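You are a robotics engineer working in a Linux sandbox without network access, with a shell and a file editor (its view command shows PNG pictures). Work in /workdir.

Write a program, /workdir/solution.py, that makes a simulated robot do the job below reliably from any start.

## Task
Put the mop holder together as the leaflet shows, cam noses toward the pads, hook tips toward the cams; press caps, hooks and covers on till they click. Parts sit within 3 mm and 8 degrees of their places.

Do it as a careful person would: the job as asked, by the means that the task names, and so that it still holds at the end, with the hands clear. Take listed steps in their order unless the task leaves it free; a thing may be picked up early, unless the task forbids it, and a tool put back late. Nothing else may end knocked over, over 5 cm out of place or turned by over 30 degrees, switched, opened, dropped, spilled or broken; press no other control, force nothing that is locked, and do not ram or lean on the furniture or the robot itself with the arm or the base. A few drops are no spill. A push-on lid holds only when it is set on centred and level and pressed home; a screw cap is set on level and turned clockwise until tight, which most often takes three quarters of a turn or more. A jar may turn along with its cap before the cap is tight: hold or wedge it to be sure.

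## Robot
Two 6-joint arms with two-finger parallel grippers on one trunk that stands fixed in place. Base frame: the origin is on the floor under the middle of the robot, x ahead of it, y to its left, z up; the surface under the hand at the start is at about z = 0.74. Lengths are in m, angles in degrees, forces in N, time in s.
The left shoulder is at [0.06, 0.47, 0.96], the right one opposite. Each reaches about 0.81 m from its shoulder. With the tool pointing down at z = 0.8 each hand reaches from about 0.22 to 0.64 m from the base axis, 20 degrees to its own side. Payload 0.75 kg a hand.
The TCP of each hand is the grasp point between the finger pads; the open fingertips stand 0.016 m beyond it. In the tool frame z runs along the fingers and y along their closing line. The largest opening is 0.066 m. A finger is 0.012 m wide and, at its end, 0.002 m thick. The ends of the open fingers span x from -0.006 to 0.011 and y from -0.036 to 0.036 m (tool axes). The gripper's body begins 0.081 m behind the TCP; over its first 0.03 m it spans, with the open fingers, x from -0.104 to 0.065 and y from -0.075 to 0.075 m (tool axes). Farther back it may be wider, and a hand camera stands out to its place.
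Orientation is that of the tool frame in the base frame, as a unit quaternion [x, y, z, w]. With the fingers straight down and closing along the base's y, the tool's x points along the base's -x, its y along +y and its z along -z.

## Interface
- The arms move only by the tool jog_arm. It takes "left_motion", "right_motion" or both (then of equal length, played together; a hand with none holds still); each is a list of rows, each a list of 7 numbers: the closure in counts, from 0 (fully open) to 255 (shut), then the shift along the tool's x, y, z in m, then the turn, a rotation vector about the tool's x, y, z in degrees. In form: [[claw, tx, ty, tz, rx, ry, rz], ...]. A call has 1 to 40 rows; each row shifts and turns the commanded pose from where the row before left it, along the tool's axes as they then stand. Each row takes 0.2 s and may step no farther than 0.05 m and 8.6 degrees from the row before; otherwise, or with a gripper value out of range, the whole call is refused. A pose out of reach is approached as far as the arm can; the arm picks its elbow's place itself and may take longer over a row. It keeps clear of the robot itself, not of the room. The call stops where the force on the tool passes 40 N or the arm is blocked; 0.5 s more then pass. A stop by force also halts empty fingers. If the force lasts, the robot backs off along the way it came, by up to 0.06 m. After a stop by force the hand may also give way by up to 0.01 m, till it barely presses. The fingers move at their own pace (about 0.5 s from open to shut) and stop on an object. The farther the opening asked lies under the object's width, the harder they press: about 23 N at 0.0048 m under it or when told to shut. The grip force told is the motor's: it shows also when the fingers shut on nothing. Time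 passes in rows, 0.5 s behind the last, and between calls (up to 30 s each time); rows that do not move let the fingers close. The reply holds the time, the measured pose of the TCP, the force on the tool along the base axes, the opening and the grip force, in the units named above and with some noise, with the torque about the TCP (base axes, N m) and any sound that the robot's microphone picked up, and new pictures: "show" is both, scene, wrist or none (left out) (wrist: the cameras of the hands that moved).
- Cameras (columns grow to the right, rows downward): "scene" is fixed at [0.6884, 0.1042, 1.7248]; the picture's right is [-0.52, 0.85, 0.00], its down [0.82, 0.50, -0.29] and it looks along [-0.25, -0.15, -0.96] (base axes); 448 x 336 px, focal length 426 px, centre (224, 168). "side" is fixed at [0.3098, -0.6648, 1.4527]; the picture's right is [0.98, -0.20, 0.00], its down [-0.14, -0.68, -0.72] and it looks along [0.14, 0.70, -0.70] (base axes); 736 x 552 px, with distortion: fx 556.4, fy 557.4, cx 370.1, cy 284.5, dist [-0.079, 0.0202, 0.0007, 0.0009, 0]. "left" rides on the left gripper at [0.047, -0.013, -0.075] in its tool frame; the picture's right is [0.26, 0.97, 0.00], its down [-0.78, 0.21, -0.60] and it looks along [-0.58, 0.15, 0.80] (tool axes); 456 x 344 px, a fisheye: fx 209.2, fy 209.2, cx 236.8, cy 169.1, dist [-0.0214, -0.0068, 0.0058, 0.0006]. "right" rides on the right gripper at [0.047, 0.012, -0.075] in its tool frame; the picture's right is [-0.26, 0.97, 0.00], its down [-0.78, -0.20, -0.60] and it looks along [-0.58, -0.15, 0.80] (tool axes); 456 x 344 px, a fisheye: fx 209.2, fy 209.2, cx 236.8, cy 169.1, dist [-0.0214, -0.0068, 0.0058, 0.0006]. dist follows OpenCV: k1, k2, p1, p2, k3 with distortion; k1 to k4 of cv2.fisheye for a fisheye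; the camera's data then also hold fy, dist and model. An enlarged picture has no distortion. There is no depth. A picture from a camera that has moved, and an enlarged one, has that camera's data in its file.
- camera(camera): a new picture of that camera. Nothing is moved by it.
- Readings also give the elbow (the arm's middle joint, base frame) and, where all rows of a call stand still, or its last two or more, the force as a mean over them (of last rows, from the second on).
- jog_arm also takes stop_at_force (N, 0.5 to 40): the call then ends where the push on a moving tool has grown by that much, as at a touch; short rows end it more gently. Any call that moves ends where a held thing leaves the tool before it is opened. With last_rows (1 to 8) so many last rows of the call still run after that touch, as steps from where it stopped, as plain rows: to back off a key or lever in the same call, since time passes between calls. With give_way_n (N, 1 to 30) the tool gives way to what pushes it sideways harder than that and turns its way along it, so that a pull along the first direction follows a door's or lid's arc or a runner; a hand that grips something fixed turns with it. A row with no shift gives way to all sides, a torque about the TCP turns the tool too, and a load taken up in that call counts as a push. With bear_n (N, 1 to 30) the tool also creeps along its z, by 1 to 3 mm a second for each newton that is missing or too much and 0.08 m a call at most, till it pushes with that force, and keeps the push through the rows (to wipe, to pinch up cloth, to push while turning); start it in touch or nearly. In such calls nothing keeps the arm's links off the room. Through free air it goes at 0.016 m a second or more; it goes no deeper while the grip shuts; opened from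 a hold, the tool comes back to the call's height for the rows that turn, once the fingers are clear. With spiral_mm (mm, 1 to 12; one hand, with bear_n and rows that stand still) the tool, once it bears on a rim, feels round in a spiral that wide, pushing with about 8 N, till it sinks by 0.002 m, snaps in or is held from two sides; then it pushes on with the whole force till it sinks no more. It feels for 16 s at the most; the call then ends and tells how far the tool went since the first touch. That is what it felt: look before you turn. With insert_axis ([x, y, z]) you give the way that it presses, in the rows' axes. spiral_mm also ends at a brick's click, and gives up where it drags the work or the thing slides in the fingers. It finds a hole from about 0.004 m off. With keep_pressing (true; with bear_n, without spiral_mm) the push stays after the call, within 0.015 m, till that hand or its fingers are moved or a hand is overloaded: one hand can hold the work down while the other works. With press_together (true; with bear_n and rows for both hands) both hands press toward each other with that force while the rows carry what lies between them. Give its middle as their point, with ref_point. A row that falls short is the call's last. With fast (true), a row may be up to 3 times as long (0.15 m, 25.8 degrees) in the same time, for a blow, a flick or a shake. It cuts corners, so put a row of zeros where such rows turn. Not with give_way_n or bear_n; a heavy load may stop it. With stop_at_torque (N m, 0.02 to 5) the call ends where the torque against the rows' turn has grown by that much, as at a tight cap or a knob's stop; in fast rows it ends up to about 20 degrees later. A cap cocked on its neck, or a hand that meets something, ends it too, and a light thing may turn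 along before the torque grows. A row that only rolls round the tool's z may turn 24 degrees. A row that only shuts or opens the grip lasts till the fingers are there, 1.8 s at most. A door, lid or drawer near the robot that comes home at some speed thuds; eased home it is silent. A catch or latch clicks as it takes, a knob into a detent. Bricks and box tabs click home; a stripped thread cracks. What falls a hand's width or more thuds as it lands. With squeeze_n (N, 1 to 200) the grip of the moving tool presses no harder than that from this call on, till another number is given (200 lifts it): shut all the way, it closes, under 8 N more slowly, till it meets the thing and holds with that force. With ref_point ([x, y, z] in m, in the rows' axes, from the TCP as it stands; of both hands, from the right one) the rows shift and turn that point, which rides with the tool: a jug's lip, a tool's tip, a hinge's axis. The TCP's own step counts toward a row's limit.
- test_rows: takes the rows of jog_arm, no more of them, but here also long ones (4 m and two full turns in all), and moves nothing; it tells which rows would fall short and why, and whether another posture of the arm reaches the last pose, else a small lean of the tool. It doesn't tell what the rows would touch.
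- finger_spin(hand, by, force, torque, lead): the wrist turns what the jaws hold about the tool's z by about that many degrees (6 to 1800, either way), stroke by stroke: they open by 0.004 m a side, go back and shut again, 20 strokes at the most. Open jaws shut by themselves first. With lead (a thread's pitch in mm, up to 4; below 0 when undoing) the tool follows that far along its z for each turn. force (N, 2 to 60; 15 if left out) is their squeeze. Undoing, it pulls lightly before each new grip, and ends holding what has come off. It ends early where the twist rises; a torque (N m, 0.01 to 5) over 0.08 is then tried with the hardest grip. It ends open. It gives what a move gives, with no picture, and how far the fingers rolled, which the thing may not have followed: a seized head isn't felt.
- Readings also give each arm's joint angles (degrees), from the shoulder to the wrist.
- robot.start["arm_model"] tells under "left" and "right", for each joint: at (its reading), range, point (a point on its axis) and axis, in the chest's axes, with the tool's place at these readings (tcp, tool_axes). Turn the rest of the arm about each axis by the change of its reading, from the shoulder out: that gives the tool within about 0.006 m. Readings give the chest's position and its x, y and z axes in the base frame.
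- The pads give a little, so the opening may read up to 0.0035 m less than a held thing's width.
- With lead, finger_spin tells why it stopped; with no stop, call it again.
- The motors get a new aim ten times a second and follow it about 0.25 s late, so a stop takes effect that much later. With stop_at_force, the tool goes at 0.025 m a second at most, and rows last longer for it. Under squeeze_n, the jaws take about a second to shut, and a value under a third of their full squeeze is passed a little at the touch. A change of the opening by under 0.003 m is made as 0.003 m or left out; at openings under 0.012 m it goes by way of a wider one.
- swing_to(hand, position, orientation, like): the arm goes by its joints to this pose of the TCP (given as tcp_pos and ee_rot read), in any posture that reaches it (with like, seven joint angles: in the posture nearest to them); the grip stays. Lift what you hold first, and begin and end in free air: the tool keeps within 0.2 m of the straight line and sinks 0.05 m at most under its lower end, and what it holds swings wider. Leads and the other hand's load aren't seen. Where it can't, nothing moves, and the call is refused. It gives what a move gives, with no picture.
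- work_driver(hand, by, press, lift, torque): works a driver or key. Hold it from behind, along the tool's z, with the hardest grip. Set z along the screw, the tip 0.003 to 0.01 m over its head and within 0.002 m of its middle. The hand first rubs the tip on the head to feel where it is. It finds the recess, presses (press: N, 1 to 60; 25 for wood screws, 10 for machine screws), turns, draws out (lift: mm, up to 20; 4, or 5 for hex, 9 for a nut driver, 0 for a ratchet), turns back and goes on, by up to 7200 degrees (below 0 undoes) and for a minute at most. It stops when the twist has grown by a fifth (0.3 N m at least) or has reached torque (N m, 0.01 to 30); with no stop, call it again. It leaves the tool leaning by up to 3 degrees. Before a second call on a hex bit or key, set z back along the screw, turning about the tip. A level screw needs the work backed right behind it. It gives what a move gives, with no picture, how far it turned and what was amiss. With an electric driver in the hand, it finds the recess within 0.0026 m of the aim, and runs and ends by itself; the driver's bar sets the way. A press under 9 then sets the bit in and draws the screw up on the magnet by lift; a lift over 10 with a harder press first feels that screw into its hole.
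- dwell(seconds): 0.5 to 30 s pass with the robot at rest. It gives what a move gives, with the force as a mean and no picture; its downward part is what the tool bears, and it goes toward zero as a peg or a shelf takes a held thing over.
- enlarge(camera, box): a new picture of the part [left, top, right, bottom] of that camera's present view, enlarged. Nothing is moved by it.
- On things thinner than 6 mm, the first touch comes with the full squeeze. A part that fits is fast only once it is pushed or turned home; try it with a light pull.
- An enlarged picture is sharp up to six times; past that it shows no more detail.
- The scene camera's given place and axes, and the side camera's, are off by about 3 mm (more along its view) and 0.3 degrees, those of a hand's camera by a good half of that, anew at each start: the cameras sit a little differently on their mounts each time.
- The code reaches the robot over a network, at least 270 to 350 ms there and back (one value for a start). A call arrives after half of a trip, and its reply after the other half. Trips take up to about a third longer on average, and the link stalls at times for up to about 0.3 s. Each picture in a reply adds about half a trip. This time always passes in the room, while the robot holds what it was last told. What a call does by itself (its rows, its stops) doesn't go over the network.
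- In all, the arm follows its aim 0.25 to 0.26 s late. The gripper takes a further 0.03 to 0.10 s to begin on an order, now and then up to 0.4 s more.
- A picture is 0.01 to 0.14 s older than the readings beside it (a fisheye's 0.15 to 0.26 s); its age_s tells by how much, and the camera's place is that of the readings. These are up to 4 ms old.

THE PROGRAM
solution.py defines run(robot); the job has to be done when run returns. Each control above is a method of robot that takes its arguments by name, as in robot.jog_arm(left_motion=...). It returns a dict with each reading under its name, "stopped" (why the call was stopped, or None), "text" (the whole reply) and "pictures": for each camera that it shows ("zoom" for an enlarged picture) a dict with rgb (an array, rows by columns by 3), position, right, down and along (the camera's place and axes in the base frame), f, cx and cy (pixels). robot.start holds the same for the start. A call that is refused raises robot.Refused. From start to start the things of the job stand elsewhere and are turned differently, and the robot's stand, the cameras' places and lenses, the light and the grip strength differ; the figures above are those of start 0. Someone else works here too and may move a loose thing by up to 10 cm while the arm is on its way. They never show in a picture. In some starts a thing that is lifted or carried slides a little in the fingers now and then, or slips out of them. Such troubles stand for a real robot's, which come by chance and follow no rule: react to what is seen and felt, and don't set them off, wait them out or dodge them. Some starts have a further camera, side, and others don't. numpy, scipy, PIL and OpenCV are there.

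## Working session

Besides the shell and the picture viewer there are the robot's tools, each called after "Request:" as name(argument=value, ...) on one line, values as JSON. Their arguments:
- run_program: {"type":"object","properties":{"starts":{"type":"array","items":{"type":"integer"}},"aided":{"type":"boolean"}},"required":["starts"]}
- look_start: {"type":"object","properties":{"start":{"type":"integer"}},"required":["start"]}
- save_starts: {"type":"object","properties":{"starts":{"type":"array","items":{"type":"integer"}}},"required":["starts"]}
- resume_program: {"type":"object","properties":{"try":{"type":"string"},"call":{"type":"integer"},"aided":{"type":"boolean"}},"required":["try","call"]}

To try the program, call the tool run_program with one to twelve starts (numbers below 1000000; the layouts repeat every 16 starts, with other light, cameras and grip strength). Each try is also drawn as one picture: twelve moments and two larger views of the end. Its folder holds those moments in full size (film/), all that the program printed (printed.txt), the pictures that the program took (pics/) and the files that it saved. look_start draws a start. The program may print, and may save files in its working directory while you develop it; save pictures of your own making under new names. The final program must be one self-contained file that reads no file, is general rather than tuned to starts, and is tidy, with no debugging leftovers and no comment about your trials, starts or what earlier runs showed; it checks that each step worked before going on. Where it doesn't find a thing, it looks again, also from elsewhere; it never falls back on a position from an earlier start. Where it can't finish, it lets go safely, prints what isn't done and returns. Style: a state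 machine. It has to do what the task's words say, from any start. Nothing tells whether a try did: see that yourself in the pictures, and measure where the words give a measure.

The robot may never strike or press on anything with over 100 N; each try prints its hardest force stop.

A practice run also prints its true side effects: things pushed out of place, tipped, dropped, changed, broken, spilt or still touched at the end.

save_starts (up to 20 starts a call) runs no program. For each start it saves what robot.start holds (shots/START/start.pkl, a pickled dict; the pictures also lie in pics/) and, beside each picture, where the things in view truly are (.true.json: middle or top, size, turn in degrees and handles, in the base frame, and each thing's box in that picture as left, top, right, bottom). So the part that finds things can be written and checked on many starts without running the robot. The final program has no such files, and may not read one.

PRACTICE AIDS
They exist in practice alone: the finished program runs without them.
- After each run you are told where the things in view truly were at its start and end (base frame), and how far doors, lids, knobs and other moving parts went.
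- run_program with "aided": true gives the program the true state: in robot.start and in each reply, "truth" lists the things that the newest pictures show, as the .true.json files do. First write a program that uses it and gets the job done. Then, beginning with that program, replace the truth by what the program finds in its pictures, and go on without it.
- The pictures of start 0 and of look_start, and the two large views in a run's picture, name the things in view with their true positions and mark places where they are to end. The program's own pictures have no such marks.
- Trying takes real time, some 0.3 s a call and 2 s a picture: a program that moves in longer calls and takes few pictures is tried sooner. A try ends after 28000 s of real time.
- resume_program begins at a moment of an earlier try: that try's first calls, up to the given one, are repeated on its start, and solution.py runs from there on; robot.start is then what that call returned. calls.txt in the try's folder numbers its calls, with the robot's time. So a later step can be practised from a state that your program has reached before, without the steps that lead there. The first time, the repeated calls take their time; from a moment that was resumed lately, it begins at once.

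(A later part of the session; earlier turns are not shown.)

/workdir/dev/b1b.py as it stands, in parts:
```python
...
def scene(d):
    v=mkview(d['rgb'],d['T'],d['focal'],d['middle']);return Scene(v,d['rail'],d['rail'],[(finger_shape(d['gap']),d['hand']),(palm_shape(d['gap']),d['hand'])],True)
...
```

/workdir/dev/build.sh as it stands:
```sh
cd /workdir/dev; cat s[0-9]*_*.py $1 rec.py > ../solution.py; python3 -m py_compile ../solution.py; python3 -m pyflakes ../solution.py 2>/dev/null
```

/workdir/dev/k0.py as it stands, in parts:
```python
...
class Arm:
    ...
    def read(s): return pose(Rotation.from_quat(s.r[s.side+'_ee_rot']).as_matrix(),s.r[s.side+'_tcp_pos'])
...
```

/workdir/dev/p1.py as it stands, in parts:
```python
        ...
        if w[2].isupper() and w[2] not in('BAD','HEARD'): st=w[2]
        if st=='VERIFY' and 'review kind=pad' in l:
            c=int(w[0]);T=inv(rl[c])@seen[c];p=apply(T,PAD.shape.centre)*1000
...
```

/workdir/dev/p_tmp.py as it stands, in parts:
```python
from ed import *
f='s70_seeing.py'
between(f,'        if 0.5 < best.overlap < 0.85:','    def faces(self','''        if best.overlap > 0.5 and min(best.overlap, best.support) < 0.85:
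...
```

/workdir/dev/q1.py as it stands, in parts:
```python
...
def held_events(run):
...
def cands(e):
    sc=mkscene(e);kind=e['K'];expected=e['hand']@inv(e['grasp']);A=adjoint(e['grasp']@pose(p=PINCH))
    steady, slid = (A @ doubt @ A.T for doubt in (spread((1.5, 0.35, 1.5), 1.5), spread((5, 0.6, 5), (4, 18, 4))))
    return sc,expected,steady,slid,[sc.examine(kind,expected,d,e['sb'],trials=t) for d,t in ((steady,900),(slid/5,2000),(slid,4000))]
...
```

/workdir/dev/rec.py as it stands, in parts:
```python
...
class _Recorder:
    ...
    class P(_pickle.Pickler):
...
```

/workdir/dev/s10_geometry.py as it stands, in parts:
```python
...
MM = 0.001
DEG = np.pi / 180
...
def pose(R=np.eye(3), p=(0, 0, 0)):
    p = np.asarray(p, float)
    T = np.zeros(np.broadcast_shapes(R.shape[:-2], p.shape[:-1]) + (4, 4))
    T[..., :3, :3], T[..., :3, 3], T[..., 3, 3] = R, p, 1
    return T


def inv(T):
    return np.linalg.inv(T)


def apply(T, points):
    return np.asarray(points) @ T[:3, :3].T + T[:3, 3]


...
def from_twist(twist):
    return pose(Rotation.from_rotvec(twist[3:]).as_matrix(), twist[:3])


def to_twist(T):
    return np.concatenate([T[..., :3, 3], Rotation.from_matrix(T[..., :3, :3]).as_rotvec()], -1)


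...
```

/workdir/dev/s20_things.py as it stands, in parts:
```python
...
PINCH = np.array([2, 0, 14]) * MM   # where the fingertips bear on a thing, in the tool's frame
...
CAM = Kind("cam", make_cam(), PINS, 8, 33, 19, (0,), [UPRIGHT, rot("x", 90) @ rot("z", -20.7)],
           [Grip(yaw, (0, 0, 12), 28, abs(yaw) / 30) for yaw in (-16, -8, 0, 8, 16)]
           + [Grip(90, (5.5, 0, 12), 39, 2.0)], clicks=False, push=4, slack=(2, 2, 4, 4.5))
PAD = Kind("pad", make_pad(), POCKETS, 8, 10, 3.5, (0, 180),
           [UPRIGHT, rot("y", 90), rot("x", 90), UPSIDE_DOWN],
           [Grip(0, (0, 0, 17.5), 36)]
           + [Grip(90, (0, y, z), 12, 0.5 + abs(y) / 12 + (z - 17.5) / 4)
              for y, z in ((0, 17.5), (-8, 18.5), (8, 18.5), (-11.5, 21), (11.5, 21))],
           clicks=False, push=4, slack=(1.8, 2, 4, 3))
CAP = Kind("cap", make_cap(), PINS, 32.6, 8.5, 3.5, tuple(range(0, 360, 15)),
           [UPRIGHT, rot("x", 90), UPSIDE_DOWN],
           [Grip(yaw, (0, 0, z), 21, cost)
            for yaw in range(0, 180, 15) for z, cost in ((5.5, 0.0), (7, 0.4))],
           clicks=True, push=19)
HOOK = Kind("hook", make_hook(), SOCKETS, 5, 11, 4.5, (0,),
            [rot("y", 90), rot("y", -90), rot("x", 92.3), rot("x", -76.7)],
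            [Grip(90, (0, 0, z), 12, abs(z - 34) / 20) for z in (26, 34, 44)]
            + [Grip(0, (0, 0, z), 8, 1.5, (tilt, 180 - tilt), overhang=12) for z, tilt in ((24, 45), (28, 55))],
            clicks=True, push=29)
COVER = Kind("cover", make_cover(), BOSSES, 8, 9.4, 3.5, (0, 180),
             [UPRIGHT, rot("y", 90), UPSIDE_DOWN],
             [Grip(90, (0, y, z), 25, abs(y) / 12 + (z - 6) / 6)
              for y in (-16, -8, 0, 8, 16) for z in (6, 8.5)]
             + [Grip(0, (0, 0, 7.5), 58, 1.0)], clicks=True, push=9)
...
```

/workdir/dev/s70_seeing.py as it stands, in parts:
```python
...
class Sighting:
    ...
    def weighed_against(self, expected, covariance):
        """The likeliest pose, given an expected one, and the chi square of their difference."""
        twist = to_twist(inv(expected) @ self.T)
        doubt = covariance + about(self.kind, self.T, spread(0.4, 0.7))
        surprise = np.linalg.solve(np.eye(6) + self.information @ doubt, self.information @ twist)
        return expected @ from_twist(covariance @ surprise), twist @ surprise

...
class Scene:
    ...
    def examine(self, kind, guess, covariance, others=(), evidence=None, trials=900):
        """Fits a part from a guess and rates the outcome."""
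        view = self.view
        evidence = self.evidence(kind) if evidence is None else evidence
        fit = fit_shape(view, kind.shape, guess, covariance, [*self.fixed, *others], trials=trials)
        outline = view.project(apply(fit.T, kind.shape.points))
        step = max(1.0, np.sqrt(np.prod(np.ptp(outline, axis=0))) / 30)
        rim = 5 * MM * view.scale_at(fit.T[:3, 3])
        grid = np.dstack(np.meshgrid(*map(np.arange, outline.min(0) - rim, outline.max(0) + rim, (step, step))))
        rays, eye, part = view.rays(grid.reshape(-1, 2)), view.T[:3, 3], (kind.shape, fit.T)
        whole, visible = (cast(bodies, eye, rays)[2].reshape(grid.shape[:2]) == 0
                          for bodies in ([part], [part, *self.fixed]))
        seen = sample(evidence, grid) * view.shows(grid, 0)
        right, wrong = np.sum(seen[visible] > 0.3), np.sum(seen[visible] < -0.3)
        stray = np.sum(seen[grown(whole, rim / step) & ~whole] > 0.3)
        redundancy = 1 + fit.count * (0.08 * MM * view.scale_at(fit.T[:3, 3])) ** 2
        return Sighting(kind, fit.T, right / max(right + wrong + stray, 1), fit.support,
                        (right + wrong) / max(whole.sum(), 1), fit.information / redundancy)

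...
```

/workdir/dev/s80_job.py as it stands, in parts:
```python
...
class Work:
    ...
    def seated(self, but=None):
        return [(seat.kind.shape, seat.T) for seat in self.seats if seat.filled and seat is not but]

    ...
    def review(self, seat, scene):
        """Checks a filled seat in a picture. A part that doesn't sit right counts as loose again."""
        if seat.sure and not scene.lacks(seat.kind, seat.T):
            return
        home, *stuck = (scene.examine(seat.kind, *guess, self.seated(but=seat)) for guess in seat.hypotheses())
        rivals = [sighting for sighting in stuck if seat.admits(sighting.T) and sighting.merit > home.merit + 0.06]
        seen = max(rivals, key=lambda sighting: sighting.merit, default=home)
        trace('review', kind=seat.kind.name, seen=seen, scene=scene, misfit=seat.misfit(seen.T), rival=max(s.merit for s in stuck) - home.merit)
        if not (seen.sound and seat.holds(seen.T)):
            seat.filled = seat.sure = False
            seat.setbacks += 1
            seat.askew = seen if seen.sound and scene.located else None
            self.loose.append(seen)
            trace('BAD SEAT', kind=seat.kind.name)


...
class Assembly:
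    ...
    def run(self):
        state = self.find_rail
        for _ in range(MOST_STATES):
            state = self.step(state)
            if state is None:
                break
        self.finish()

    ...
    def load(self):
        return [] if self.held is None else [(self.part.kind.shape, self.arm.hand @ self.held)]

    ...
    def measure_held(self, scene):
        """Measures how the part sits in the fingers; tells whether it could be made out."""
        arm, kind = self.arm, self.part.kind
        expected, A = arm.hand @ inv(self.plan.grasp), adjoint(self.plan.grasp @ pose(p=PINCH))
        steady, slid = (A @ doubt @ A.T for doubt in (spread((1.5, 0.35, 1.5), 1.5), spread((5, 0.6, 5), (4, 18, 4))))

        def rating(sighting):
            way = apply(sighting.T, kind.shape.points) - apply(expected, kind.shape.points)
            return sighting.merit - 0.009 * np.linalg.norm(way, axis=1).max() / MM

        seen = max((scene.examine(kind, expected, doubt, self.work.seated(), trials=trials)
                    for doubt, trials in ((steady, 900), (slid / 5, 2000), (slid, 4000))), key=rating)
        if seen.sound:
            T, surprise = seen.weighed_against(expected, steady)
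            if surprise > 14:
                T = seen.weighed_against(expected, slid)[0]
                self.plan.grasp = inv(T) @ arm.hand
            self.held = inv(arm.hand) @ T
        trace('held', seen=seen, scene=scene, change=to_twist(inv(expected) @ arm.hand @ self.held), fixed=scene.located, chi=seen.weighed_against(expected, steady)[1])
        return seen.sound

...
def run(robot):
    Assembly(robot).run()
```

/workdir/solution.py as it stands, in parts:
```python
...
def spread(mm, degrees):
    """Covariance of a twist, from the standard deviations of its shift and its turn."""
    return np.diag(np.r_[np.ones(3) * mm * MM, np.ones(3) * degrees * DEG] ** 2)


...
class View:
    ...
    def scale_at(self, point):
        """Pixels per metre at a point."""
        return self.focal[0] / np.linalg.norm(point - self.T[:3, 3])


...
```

```bash
cd /workdir/dev; cat > q6.py <<'E'
from q1 import *
from multiprocessing import Pool
import zlib
def one(run):
    out=[];rng=np.random.default_rng(zlib.crc32(run.encode()))
    for c,e in held_events(run):
        if e['K'] is PAD: continue
        true=e['hand']@inv(e['grasp'])
        for slid in ((0,1) if rng.random()<.5 else (0,)):
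            d=slid*rng.normal(size=6)*np.array([3*MM,0,3*MM,0,8*DEG,0]);P=pose(p=PINCH)
            f=dict(e);f['grasp']=e['grasp']@P@from_twist(d)@inv(P)
            sc,ex,st,sl,C=cands(f)
            out.append(dict(kind=e['kind'],slid=slid,run=run,c=c,g=e['g'],gap=e['gap'],true=true,ex=ex,st=st,sl=sl,C=[(s.T,s.overlap,s.support,s.shown,s.information) for s in C]))
    return out
if __name__=='__main__':
    runs=[os.path.basename(d) for r in ('023','024') for d in sorted(glob.glob(f'/workdir/runs/{r}_*')) if os.path.exists(d+'/log.pkl')]
    with Pool(2) as p: R=sum(p.map(one,runs,1),[])
    pickle.dump(R,open('/tmp/q6.pkl','wb'));print(len(R))
E
time OMP_NUM_THREADS=1 python3 q6.py
cat > q7.py <<'E'
from lib import *
A=pickle.load(open('/tmp/q6.pkl','rb'))
def decide(r,div,pen,flat,thr):
    ex=r['ex'];C=[Sighting(k,T,o,s,v,I/div) for T,o,s,v,I in r['C']]
    seen=max(C,key=lambda s:s.merit+flat*(s is C[0])-pen*np.linalg.norm(apply(s.T,k.shape.points)-apply(ex,k.shape.points),axis=1).max()/MM)
    if not seen.sound: return ex
    T,chi=seen.weighed_against(ex,r['st'])
    if chi>thr: T=seen.weighed_against(ex,r['sl'])[0]
    return T
for k in (CAM,CAP,HOOK,COVER):
  for cfg in [(1,.009,0,14),(1,.009,.1,14),(4,.009,.1,14),(4,.009,.1,10)]:
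    t='%5s %s'%(k.name,cfg)
    for name,s in (('nom',0),('slid',1)):
        R=[r for r in A if r['kind']==k.name and r['slid']==s]
        X=np.array([to_twist(inv(r['true'])@decide(r,*cfg))*U for r in R]);lat=np.hypot(X[:,0],X[:,1]);z=np.abs(X[:,2]);a=np.linalg.norm(X[:,3:5 if k is CAP else 6],axis=1)
        t+='  | %s lat %.2f >2.5: %4.1f%%  z>4: %4.1f%%  a %.1f >6: %4.1f%%'%(name,np.sqrt((lat**2).mean()),100*(lat>2.5).mean(),100*(z>4).mean(),np.sqrt((a**2).mean()),100*(a>6).mean())
    print(t)
E
python3 q7.py
```

```text
1459
  cam (1, 0.009, 0, 14)  | nom lat 0.90 >2.5:  1.5%  z>4:  0.0%  a 1.0 >6:  0.3%  | slid lat 1.16 >2.5:  3.0%  z>4:  0.6%  a 2.4 >6:  1.2%
  cam (1, 0.009, 0.1, 14)  | nom lat 0.89 >2.5:  1.5%  z>4:  0.0%  a 1.0 >6:  0.3%  | slid lat 1.21 >2.5:  3.6%  z>4:  0.6%  a 2.8 >6:  3.0%
  cam (4, 0.009, 0.1, 14)  | nom lat 0.75 >2.5:  0.3%  z>4:  0.0%  a 0.6 >6:  0.0%  | slid lat 1.36 >2.5:  6.6%  z>4:  0.6%  a 3.5 >6:  6.0%
  cam (4, 0.009, 0.1, 10)  | nom lat 0.75 >2.5:  0.3%  z>4:  0.0%  a 0.7 >6:  0.3%  | slid lat 1.26 >2.5:  4.2%  z>4:  0.6%  a 3.1 >6:  3.0%
  cap (1, 0.009, 0, 14)  | nom lat 0.63 >2.5:  0.0%  z>4:  0.0%  a 0.4 >6:  0.0%  | slid lat 1.11 >2.5:  2.3%  z>4:  0.0%  a 2.8 >6:  3.1%
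  cap (1, 0.009, 0.1, 14)  | nom lat 0.64 >2.5:  0.0%  z>4:  0.0%  a 0.3 >6:  0.0%  | slid lat 1.37 >2.5:  4.6%  z>4:  0.8%  a 3.7 >6: 13.0%
  cap (4, 0.009, 0.1, 14)  | nom lat 0.62 >2.5:  0.0%  z>4:  0.0%  a 0.2 >6:  0.0%  | slid lat 1.66 >2.5: 12.2%  z>4:  0.8%  a 4.8 >6: 22.9%
  cap (4, 0.009, 0.1, 10)  | nom lat 0.62 >2.5:  0.0%  z>4:  0.0%  a 0.2 >6:  0.0%  | slid lat 1.61 >2.5: 10.7%  z>4:  0.8%  a 4.2 >6: 17.6%
 hook (1, 0.009, 0, 14)  | nom lat 0.87 >2.5:  0.0%  z>4:  0.0%  a 1.1 >6:  1.3%  | slid lat 1.30 >2.5:  2.9%  z>4:  1.0%  a 2.4 >6:  3.8%
 hook (1, 0.009, 0.1, 14)  | nom lat 0.80 >2.5:  0.4%  z>4:  0.0%  a 0.7 >6:  0.0%  | slid lat 1.92 >2.5: 11.5%  z>4:  1.9%  a 4.1 >6: 12.5%
 hook (4, 0.009, 0.1, 14)  | nom lat 0.71 >2.5:  0.0%  z>4:  0.0%  a 0.6 >6:  0.0%  | slid lat 2.14 >2.5: 16.3%  z>4:  2.9%  a 4.5 >6: 13.5%
 hook (4, 0.009, 0.1, 10)  | nom lat 0.71 >2.5:  0.4%  z>4:  0.0%  a 0.7 >6:  0.0%  | slid lat 2.03 >2.5: 13.5%  z>4:  2.9%  a 4.1 >6: 10.6%
cover (1, 0.009, 0, 14)  | nom lat 0.73 >2.5:  0.0%  z>4:  0.0%  a 0.9 >6:  0.0%  | slid lat 0.93 >2.5:  2.7%  z>4:  1.4%  a 5.3 >6:  8.1%
cover (1, 0.009, 0.1, 14)  | nom lat 0.72 >2.5:  0.0%  z>4:  0.0%  a 0.9 >6:  0.0%  | slid lat 1.04 >2.5:  4.1%  z>4:  0.0%  a 5.2 >6: 10.8%
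cover (4, 0.009, 0.1, 14)  | nom lat 0.65 >2.5:  0.0%  z>4:  0.0%  a 0.6 >6:  0.0%  | slid lat 1.06 >2.5:  2.7%  z>4:  0.0%  a 5.5 >6: 14.9%
cover (4, 0.009, 0.1, 10)  | nom lat 0.65 >2.5:  0.0%  z>4:  0.0%  a 0.6 >6:  0.0%  | slid lat 1.05 >2.5:  2.7%  z>4:  0.0%  a 5.3 >6: 12.2%
real	4m21.208s
user	8m17.150s
sys	0m2.519s
```

```bash
cd /workdir/dev; cat s60_arm.py; cd ../runs; grep -B1 "BAD SEAT" 02[3-7]_*/trace.txt | grep review | sed 's/\/trace.txt-//; s/_start/_/; s/  */ /g; s/review kind=//; s/misfit=//' | cut -d' ' -f1,2,4- | head -90
```

```text
# ---------------------------------------------------------------------------
# Moving an arm. Its joints are springs with friction: each trails its aim by a
# dead band, which is taken up beforehand, and the readings close the loop.
# ---------------------------------------------------------------------------

STIFFNESS = np.array([43, 265, 227, 78, 150, 10.4]) * DEG  # N m for each degree of trailing
RESTING_PLAY = np.array([0, 0.6, 0, 0, 0, 0])               # where the aim equals the reading
ROW_SHIFT, ROW_TURN, MOST_ROWS = 30 * MM, 8.0 * DEG, 40


def descent(height, steps):
    """Stages (height, lean) of a fine descent. The hand rights itself as it sinks, so no joint sticks."""
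    return np.outer(np.arange(steps, -1, -1), (height / steps, 0.62))


class Interrupted(Exception):
    """A move was stopped: the arm met something, or the part left the fingers."""


class Arm:
    def __init__(self, robot, side):
        self.robot, self.side = robot, side
        start = robot.start
        self.chain = Chain(side, np.add(start["chest position"], start["arm_model"][side]["point"][1]).round(3))
        self.calibration = Calibration(self.chain)
        self._read(start)
        self.aim = self.joints.copy()
        self.play = np.zeros(6)   # how far each aim leads within its dead band, from -1 to 1
        self.claw = 0
        self.clicks = 0
        self.failures = []        # hand poses at which a grasp or an insertion went wrong
        self.lens = View(start["pictures"][side])
        self.mount = inv(self.chain.tool(self.joints)) @ self.lens.T
        self.white = np.ones(3)

    def _read(self, reply):
        def reading(name):
            return np.array(reply[f"{self.side}_{name}"], float)

        self.gap, self.force = float(reading("finger_gap")), reading("contact_force")
        joints = np.delete(reading("joint angles"), 2)
        tcp = self.chain.tool(joints)[:3, 3]
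        J = (self.chain.tool(joints + np.eye(6) * 1e-3)[:, :3, 3] - tcp).T / 1e-3
        self.joints = joints + J.T @ np.linalg.solve(J @ J.T + np.eye(3) * 1e-5, reading("tcp_pos") - tcp)

    @property
    def hand(self):
        return self.calibration.hand(self.joints)

    def bodies(self):
        return [(finger_shape(self.gap), self.hand), (palm_shape(self.gap), self.hand)]

    def jacobian(self, point):
        """Shift of a point that rides with the hand, and the hand's turn, for a degree of each joint."""
        moved = self.calibration.hand(self.joints + np.eye(6) * 1e-3) @ inv(self.hand)
        return to_twist(pose(p=-point) @ moved @ pose(p=point)).T / 1e-3

    def dead_band(self):
        wrist = self.chain.frames(self.joints)[1]
        reach = np.linalg.norm(wrist[:2, 3] - self.chain.shoulder[:2])
        return np.array([0.17, 1.6 * reach, 0.48, 0.11, 0.19, 0.17])

    def send(self, aims, shift=ROW_SHIFT):
        """Leads the motors' aim through these joint angles."""
        path, before = [self.aim], self.joints
        for aim in aims:
            for count in range(2, 200):
                leg = np.linspace(path[-1], aim, count)
                if np.all(sizes(steps_through(self.chain.tool(leg))) < (shift, ROW_TURN)):
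                    break
            path.extend(leg[1:])
        steps = steps_through(self.chain.tool(np.array(path))) / np.repeat([1, DEG], 3)
        rows = [[self.claw, *step] for step in steps.tolist()]
        self.aim = path[-1]
        for first in range(0, len(rows), MOST_ROWS):
            reply = self.robot.jog_arm(**{f"{self.side}_motion": rows[first:first + MOST_ROWS]})
            self._read(reply)
            self.clicks += any(sound in str(reply.get("heard")) for sound in ("snap", "click"))
            if reply["stopped"]:
                self.aim, self.play = self.joints.copy(), RESTING_PLAY
                raise Interrupted(reply["stopped"])
        band, changes, moved = self.dead_band(), np.diff(path, axis=0), self.joints - before
        for change in changes:
            self.play = np.clip(self.play + change / band, -1, 1)
        one_way = np.abs(changes.sum(0)) >= 0.99 * np.abs(changes).sum(0)
        self.play = np.where(one_way & (np.abs(moved) > 0.14), np.sign(moved), self.play)

    def lead(self, offsets):
        """Aims that take the joints through these offsets from where they are."""
        aims, play, last = [], self.play, np.zeros(6)
        for offset in offsets:
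            moving = np.abs(offset - last) > 0.05
            play, last = np.where(moving, np.sign(offset - last), play), np.where(moving, offset, last)
            aims.append(self.aim + last + 0.85 * self.dead_band() * (play - self.play))
        return aims

    def joints_for(self, hands, like):
        joints = like + (self.calibration.joints(hands) - like + 180) % 360 - 180
        return np.clip(joints, JOINT_LOW - 2, JOINT_HIGH + 2)

    def follow(self, path, shift=ROW_SHIFT):
        """Goes through these joint angles in free air."""
        self.aim = self.joints + self.play * self.dead_band()
        self.send(self.lead(path - self.joints), shift)

    def line_to(self, target, shift=15 * MM):
        """Goes straight to a hand pose nearby."""
        start = self.hand
        twist = to_twist(inv(start) @ target)
        shares = np.linspace(0, 1, 2 + int(np.linalg.norm(twist[:3]) / shift))[1:]
        hands = np.array([start @ from_twist(share * twist) for share in shares])
        self.follow(self.joints_for(hands, self.joints))

    def rise(self, height):
        """Goes straight up, and makes good any drift on the way."""
        start = self.hand
        for share in (0.25, 1):
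            self.line_to(shifted(start, share * height * UP), 8 * MM)

    def stage_poses(self, target, point, stages):
        """Hand poses above a target, leaning about a point of the hand, for (height, lean) stages."""
        at = apply(target, point)
        leans = Rotation.from_rotvec(stages[:, 1:] * DEG * self.chain.lean_axis(at)).as_matrix()
        return pose(leans, at + stages[:, :1] * UP - leans @ at) @ target

    def poise(self, target, point, stages):
        """Goes to the first stage of a descent, with a run-up that takes up the joints' play."""
        run_up, first = self.stage_poses(target, point, stages[0] + np.array([(8 * MM, 2.0), (0, 0)]))
        self.line_to(run_up)
        for _ in range(3):
            self.line_to(first)
            if np.linalg.norm(apply(self.hand, point) - apply(first, point)) < 4 * MM:
                break

    def ease(self, target, point, stages):
        """Goes down through the stages, unless it is held up. All joints but the waist steer the point."""
        hands = self.stage_poses(target, point, stages)
        weights = np.repeat([1 / MM, 0.1 / DEG], 3)
        for wanted, step in zip(hands, np.diff(self.joints_for(hands, self.joints), axis=0)):
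            at = apply(self.hand, point)
            if at[2] > apply(wanted, point)[2] + 7 * MM:
                break
            error = np.r_[np.clip(apply(wanted, point) - at, -5 * MM, 5 * MM), 0, 0, 0]
            trace('ease', error=error)
            J = weights[:, None] * self.jacobian(at)[:, 1:]
            self.send([self.aim + step + 0.65 * np.r_[0, np.linalg.pinv(J) @ (weights * error)]])

    def travel(self, target, terrain, load, clearance=22 * MM):
        """Goes to a hand pose over all that stands between. load holds points of what the hand carries."""
        start = self.hand
        shares = np.linspace(0, 1, 25)[:, None]
        between = self.joints + shares * (self.joints_for(target, np.zeros(6)) - self.joints)
        hands = self.calibration.hand(between)
        hands[:, :3, 3] = start[:3, 3] + shares * (target[:3, 3] - start[:3, 3])
        points = np.vstack([*hand_points(self.side, int(self.gap / MM)), *load])
        room = terrain.headroom(hands, points, terrain.WIDENINGS[-1])
        needed = hands[:, 2, 3] + np.maximum(clearance - room, 0)
        hands[:, 2, 3] = np.minimum(np.maximum.accumulate(needed), np.maximum.accumulate(needed[::-1])[::-1])
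        for _ in range(3):
            padded = np.pad(hands[:, 2, 3], 1, "edge")
            hands[:, 2, 3] = np.maximum(padded[1:-1], (padded[:-2] + padded[2:]) / 2)
        if hands[0, 2, 3] > start[2, 3] + 3 * MM:
            self.line_to(hands[0])
        steps = steps_through(hands) / np.repeat([ROW_SHIFT, ROW_TURN], 3)
        stride = int(np.clip(0.9 / np.linalg.norm(steps, axis=1).mean(), 1, 4))
        self.follow(self.joints_for(hands, between)[stride::stride])
        self.line_to(target)
        self.calibration.loosen(tool=spread(0.6, 0.2))

    def push_down(self, point, way, most_force):
        """Sinks a point of the hand by so much, then presses it ever harder till something clicks.

        It leaves off where the hand is held up early or slides on too far. Returns the way that is left.
        """
        joints, aim, play, hand, clicks = self.joints, self.aim, self.play, self.hand, self.clicks
        yielding = self.jacobian(apply(hand, point))[:3].T @ -UP / DEG / STIFFNESS

        def bear(target, force):
            offset = self.joints_for(target, joints) - joints + force * yielding
            leaning = np.clip(play + offset / 0.1, -1, 1)
            self.send([aim + offset + 0.85 * self.dead_band() * (leaning - play)], 6 * MM)
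            self.play = leaning

        def sunk():
            return (apply(hand, point) - apply(self.hand, point))[2]

        stages = [(depth, 0) for depth in np.linspace(0, way, 2 + int(abs(way) / (8 * MM)))[1:-1]]
        with contextlib.suppress(Interrupted):
            for depth, force in stages + [(way, force) for force in range(4, most_force + 1, 5)]:
                bear(shifted(hand, -depth * UP), force)
                trace('push', newtons=force, height=way - sunk(), force=self.force)
                if self.clicks > clicks or not depth - 5 * MM < sunk() < way + 3.5 * MM:
                    break
            bear(self.hand, 0)
        return way - sunk()

    def set_gap(self, gap):
        self.claw = int(round(255 * np.clip(1 - gap / MAX_GAP, 0, 1)))
        self.send([self.aim])

    def look(self, point=None, half=100):
        """A picture from the hand's camera: all of it, or so many pixels round a point, enlarged."""
        camera = self.hand @ self.mount
        if point is None:
            picture = self.robot.camera(camera=self.side)["pictures"][self.side]
        else:
            box = self.lens.box(self.lens.pixels(apply(inv(camera), point)), half)
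            picture = self.robot.enlarge(camera=self.side, box=box)["pictures"]["zoom"]
        view = View(picture, self.white)
        view.T = camera
        return view
023_104 237 pad o0.95 s0.98 v0.97 [1.7 0.6 5.5 1.0] rival=0.06
023_124 686 cam o0.80 s0.81 v0.50 [0.4 0.5 0.3 16.7] rival=0.00
023_81 368 cam o0.94 s1.00 v0.91 [0.5 0.1 0.4 5.8] rival=0.00
023_82 308 pad o0.81 s0.86 v0.98 [0.1 1.1 1.7 2.0] rival=0.02
023_82 349 pad o0.88 s0.89 v0.97 [1.8 4.2 8.8 0.6] rival=0.12
023_82 415 pad o0.86 s0.95 v0.98 [1.4 3.1 1.6 0.4] rival=0.05
023_82 454 pad o0.83 s0.86 v1.00 [3.1 7.4 3.5 0.7] rival=0.19
023_82 552 pad o0.87 s0.88 v0.96 [1.1 0.9 4.1 0.9] rival=0.07
023_82 625 pad o0.96 s0.91 v0.98 [0.9 0.9 4.0 0.8] rival=0.07
023_84 362 pad o0.81 s0.91 v0.94 [1.2 5.7 9.2 1.3] rival=0.14
023_84 412 pad o0.83 s0.96 v0.91 [2.4 1.4 5.0 0.1] rival=0.08
023_84 462 cam o0.92 s1.00 v0.89 [0.5 0.1 0.7 42.7] rival=0.35
023_87 163 cam o0.94 s0.98 v0.90 [0.6 0.4 0.1 10.7] rival=0.01
023_87 431 cam o0.00 s0.00 v0.88 [0.0 0.0 0.0 0.0] rival=0.03
023_87 437 cam o0.94 s1.00 v0.89 [0.0 0.0 0.4 23.6] rival=-0.00
023_88 150 cam o0.95 s0.99 v0.92 [1.2 0.5 0.1 4.6] rival=0.00
024_131 333 cam o0.94 s1.00 v0.91 [0.4 0.6 0.4 16.6] rival=-0.00 turn=True
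024_131 364 pad o0.00 s0.00 v0.00 [0.0 0.0 0.0 0.0] rival=0.00 turn=False
024_131 371 pad o0.68 s0.89 v0.19 [0.1 0.2 0.4 0.0] rival=0.03 turn=True
024_131 730 cam o0.83 s0.97 v0.55 [0.2 0.1 0.3 5.0] rival=-0.02 turn=True
024_131 768 pad o0.00 s0.00 v0.00 [0.0 0.0 0.0 0.0] rival=0.00 turn=False
024_131 775 pad o0.48 s0.84 v0.06 [0.1 0.1 0.1 0.2] rival=-0.06 turn=True
024_131 812 pad o0.76 s0.91 v0.96 [2.1 1.2 19.0 0.6] rival=0.05 turn=True
024_131 828 pad o0.00 s0.00 v0.00 [0.0 0.0 0.0 0.0] rival=0.00 turn=False
024_131 835 pad o0.69 s0.88 v0.30 [2.6 3.5 6.5 2.1] rival=0.05 turn=True
024_131 857 pad o0.76 s0.92 v1.00 [2.2 1.2 21.5 0.4] rival=0.06 turn=True
024_131 870 pad o0.00 s0.00 v0.02 [0.0 0.0 0.0 0.0] rival=0.01 turn=False
024_131 877 pad o0.68 s0.80 v0.15 [0.1 0.1 0.3 0.6] rival=-0.00 turn=True
024_135 734 cam o0.84 s0.94 v0.46 [0.4 0.6 0.4 12.5] rival=-0.02 turn=True
024_136 354 pad o0.80 s0.87 v0.99 [1.8 1.4 21.0 1.2] rival=0.07 turn=True
024_137 629 pad o0.78 s0.92 v0.95 [1.9 1.7 19.4 0.7] rival=0.05 turn=True
024_138 350 pad o0.77 s0.91 v0.97 [1.7 1.5 19.5 0.6] rival=0.05 turn=True
024_138 363 pad o0.84 s0.87 v0.89 [0.7 0.1 2.6 1.6] rival=0.07 turn=True
024_139 358 cam o0.95 s1.00 v0.91 [0.2 0.0 0.4 5.4] rival=-0.01 turn=True
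024_139 358 pad o0.79 s0.92 v0.98 [1.8 1.8 21.3 0.5] rival=0.06 turn=True
024_140 338 pad o0.79 s0.92 v0.94 [1.9 0.9 17.8 0.8] rival=0.06 turn=True
025_146 436 pad o0.84 s1.00 v0.16 [0.1 0.3 0.1 0.3] rival=-0.11
025_146 704 hook o0.93 s0.78 v0.98 [1.2 6.2 12.3 7.7] rival=0.20
025_146 939 cover o0.96 s0.91 v0.99 [3.1 3.1 3.0 1.2] rival=0.06
025_147 222 cam o0.98 s0.99 v0.92 [0.3 0.7 0.2 17.4] rival=-0.01
025_147 273 pad o0.83 s0.71 v0.30 [0.2 8.7 13.4 1.2] rival=0.10
025_147 303 pad o0.70 s0.82 v0.15 [0.9 3.9 12.8 0.7] rival=0.13
025_147 354 pad o0.66 s0.74 v0.06 [1.6 4.4 7.8 0.9] rival=0.33
025_147 394 pad o0.78 s0.60 v0.15 [0.8 3.7 6.5 3.0] rival=0.15
025_147 443 pad o0.74 s1.00 v0.08 [0.7 8.6 7.8 4.6] rival=0.07
025_147 476 pad o0.75 s0.55 v0.18 [0.1 0.3 0.2 0.1] rival=-0.10
025_147 516 pad o0.82 s0.87 v0.13 [0.8 8.5 10.4 1.8] rival=0.08
025_148 317 pad o0.82 s0.81 v0.38 [0.7 8.1 12.8 3.1] rival=0.24
025_148 363 pad o0.87 s0.78 v0.41 [0.8 7.9 10.1 4.0] rival=0.24
025_148 445 pad o0.90 s0.88 v0.41 [0.7 8.0 10.0 1.0] rival=0.08
025_148 629 pad o0.92 s0.85 v0.16 [1.6 7.3 8.8 1.2] rival=0.43
025_148 700 pad o0.84 s0.96 v0.13 [0.7 8.4 7.3 1.9] rival=0.09
025_148 742 cap o0.12 s0.05 v0.72 [0.5 9.8 1.4 1.3] rival=0.10
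025_150 213 pad o0.79 s0.81 v0.43 [0.3 3.4 7.4 6.5] rival=0.22
025_150 244 pad o0.80 s0.75 v0.53 [0.3 3.7 5.2 8.2] rival=0.16
025_150 359 pad o0.34 s0.00 v0.08 [0.0 0.0 0.0 0.0] rival=0.10
025_150 400 pad o0.42 s0.00 v0.03 [0.0 4.0 0.0 0.0] rival=0.15
025_150 419 pad o0.77 s0.91 v0.24 [1.0 3.9 3.1 2.5] rival=0.07
025_150 464 pad o0.81 s0.89 v0.14 [0.9 4.3 3.0 1.3] rival=0.13
025_150 482 pad o0.43 s0.59 v0.05 [2.3 5.0 7.9 0.8] rival=0.41
025_150 520 pad o0.79 s0.71 v0.24 [1.1 7.4 11.4 1.0] rival=0.12
025_150 569 pad o0.74 s0.94 v0.14 [0.2 0.4 0.3 0.3] rival=-0.04
025_150 576 cam o0.94 s1.00 v0.91 [0.4 0.3 0.5 5.3] rival=-0.01
025_150 589 cam o0.95 s1.00 v0.91 [0.7 0.5 0.8 4.9] rival=-0.01
025_150 706 cam o0.64 s0.08 v0.90 [0.4 0.4 0.2 0.3] rival=0.13
025_150 706 cam o0.89 s0.97 v0.93 [9.3 3.2 1.1 1.2] rival=0.79
025_150 706 pad o0.59 s0.56 v0.95 [3.0 5.0 15.9 1.0] rival=0.68
025_152 256 pad o0.96 s0.91 v0.36 [0.2 3.6 6.5 5.1] rival=0.11
025_152 319 pad o0.79 s0.96 v0.94 [0.6 8.7 13.5 0.4] rival=0.16
025_156 252 pad o0.80 s0.77 v0.23 [1.2 8.0 10.6 2.3] rival=0.12
025_156 283 pad o0.77 s0.60 v0.18 [0.1 0.1 0.1 0.1] rival=0.02
025_156 324 pad o0.78 s1.00 v0.11 [0.1 0.2 0.2 0.0] rival=0.01
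025_156 362 pad o0.77 s1.00 v0.19 [0.2 0.3 0.2 0.1] rival=0.00
025_156 394 pad o0.79 s0.94 v0.17 [1.8 6.9 10.9 4.5] rival=0.38
025_156 425 pad o0.91 s0.89 v0.18 [1.9 3.0 14.1 1.8] rival=0.43
025_156 462 pad o0.92 s0.88 v0.19 [0.7 8.3 8.6 2.2] rival=0.08
025_156 503 cap o0.00 s0.00 v0.48 [0.6 10.9 1.7 0.2] rival=0.06
026_162 138 cam o0.96 s0.98 v0.92 [0.7 0.3 0.3 12.8] rival=0.00
026_162 339 pad o0.84 s0.98 v0.94 [4.5 4.7 19.0 0.3] rival=0.32
026_162 427 pad o0.93 s0.94 v0.97 [4.6 5.4 17.9 0.6] rival=0.24
026_162 447 pad o0.70 s0.49 v0.97 [1.9 7.4 11.6 0.7] rival=0.19
026_162 890 hook o0.29 s0.17 v0.84 [1.1 4.6 20.3 3.8] rival=0.39
026_163 238 pad o0.92 s0.95 v0.94 [4.7 5.3 18.0 0.0] rival=0.29
026_163 257 pad o0.90 s0.91 v0.94 [5.7 5.6 19.0 1.2] rival=0.33
026_163 395 pad o0.85 s0.95 v0.96 [3.9 4.9 17.4 0.0] rival=0.28
026_163 418 pad o0.77 s0.94 v0.99 [4.1 4.4 21.1 0.7] rival=0.06
026_163 487 cap o0.00 s0.00 v0.57 [0.0 10.0 0.1 0.1] rival=0.06
026_164 177 cam o0.97 s0.99 v0.90 [1.2 0.0 0.5 15.0] rival=0.01
026_164 443 pad o0.90 s0.81 v0.96 [7.8 6.0 15.2 2.5] rival=0.43
026_164 473 pad o0.94 s0.95 v0.96 [4.5 5.5 17.1 0.3] rival=0.24
```

```bash
cd /workdir/dev; mkdir -p bak27; cp s[0-9]*_*.py bak27/; python3 - <<'E'
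def sub(f,a,b):
    s=open(f).read(); assert s.count(a)==1,(f,a,s.count(a)); open(f,'w').write(s.replace(a,b))
sub('s80_job.py','''        def rating(sighting):
            way = apply(sighting.T, kind.shape.points) - apply(expected, kind.shape.points)
            return sighting.merit - 0.009 * np.linalg.norm(way, axis=1).max() / MM

        seen = max((scene.examine(kind, expected, doubt, self.work.seated(), trials=trials)
                    for doubt, trials in ((steady, 900), (slid / 5, 2000), (slid, 4000))), key=rating)
''','''        sightings = [scene.examine(kind, expected, doubt, self.work.seated(), trials=trials)
                     for doubt, trials in ((steady, 900), (slid / 5, 2000), (slid, 4000))]

        def rating(sighting):
            """A pad merges with the fingers and with shadows, so it takes more to believe that it has slid."""
            way = apply(sighting.T, kind.shape.points) - apply(expected, kind.shape.points)
            head_start = 0.1 if kind is PAD and sighting is sightings[0] else 0
            return sighting.merit + head_start - 0.009 * np.linalg.norm(way, axis=1).max() / MM

        seen = max(sightings, key=rating)
''')
sub('s80_job.py','''spread((5, 0.6, 5), (4, 18, 4))))

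        sightings''','''spread((5, 0.6, 5), (4, 18, 4))))
        sightings''')
sub('s70_seeing.py','''        redundancy = 1 + fit.count * (0.08 * MM * view.scale_at(fit.T[:3, 3])) ** 2
''','''        vagueness = (0.16 if kind is PAD else 0.08) * MM   # of the edges as a whole
        redundancy = 1 + fit.count * (vagueness * view.scale_at(fit.T[:3, 3])) ** 2
''')
sub('s80_job.py','seat.askew = seen if seen.sound and scene.located else None','seat.askew = seen if seen.sound and seen.support > 0.75 and scene.located else None')
E
sh build.sh; grep -c _FAULT ../solution.py
```

```text
0
```

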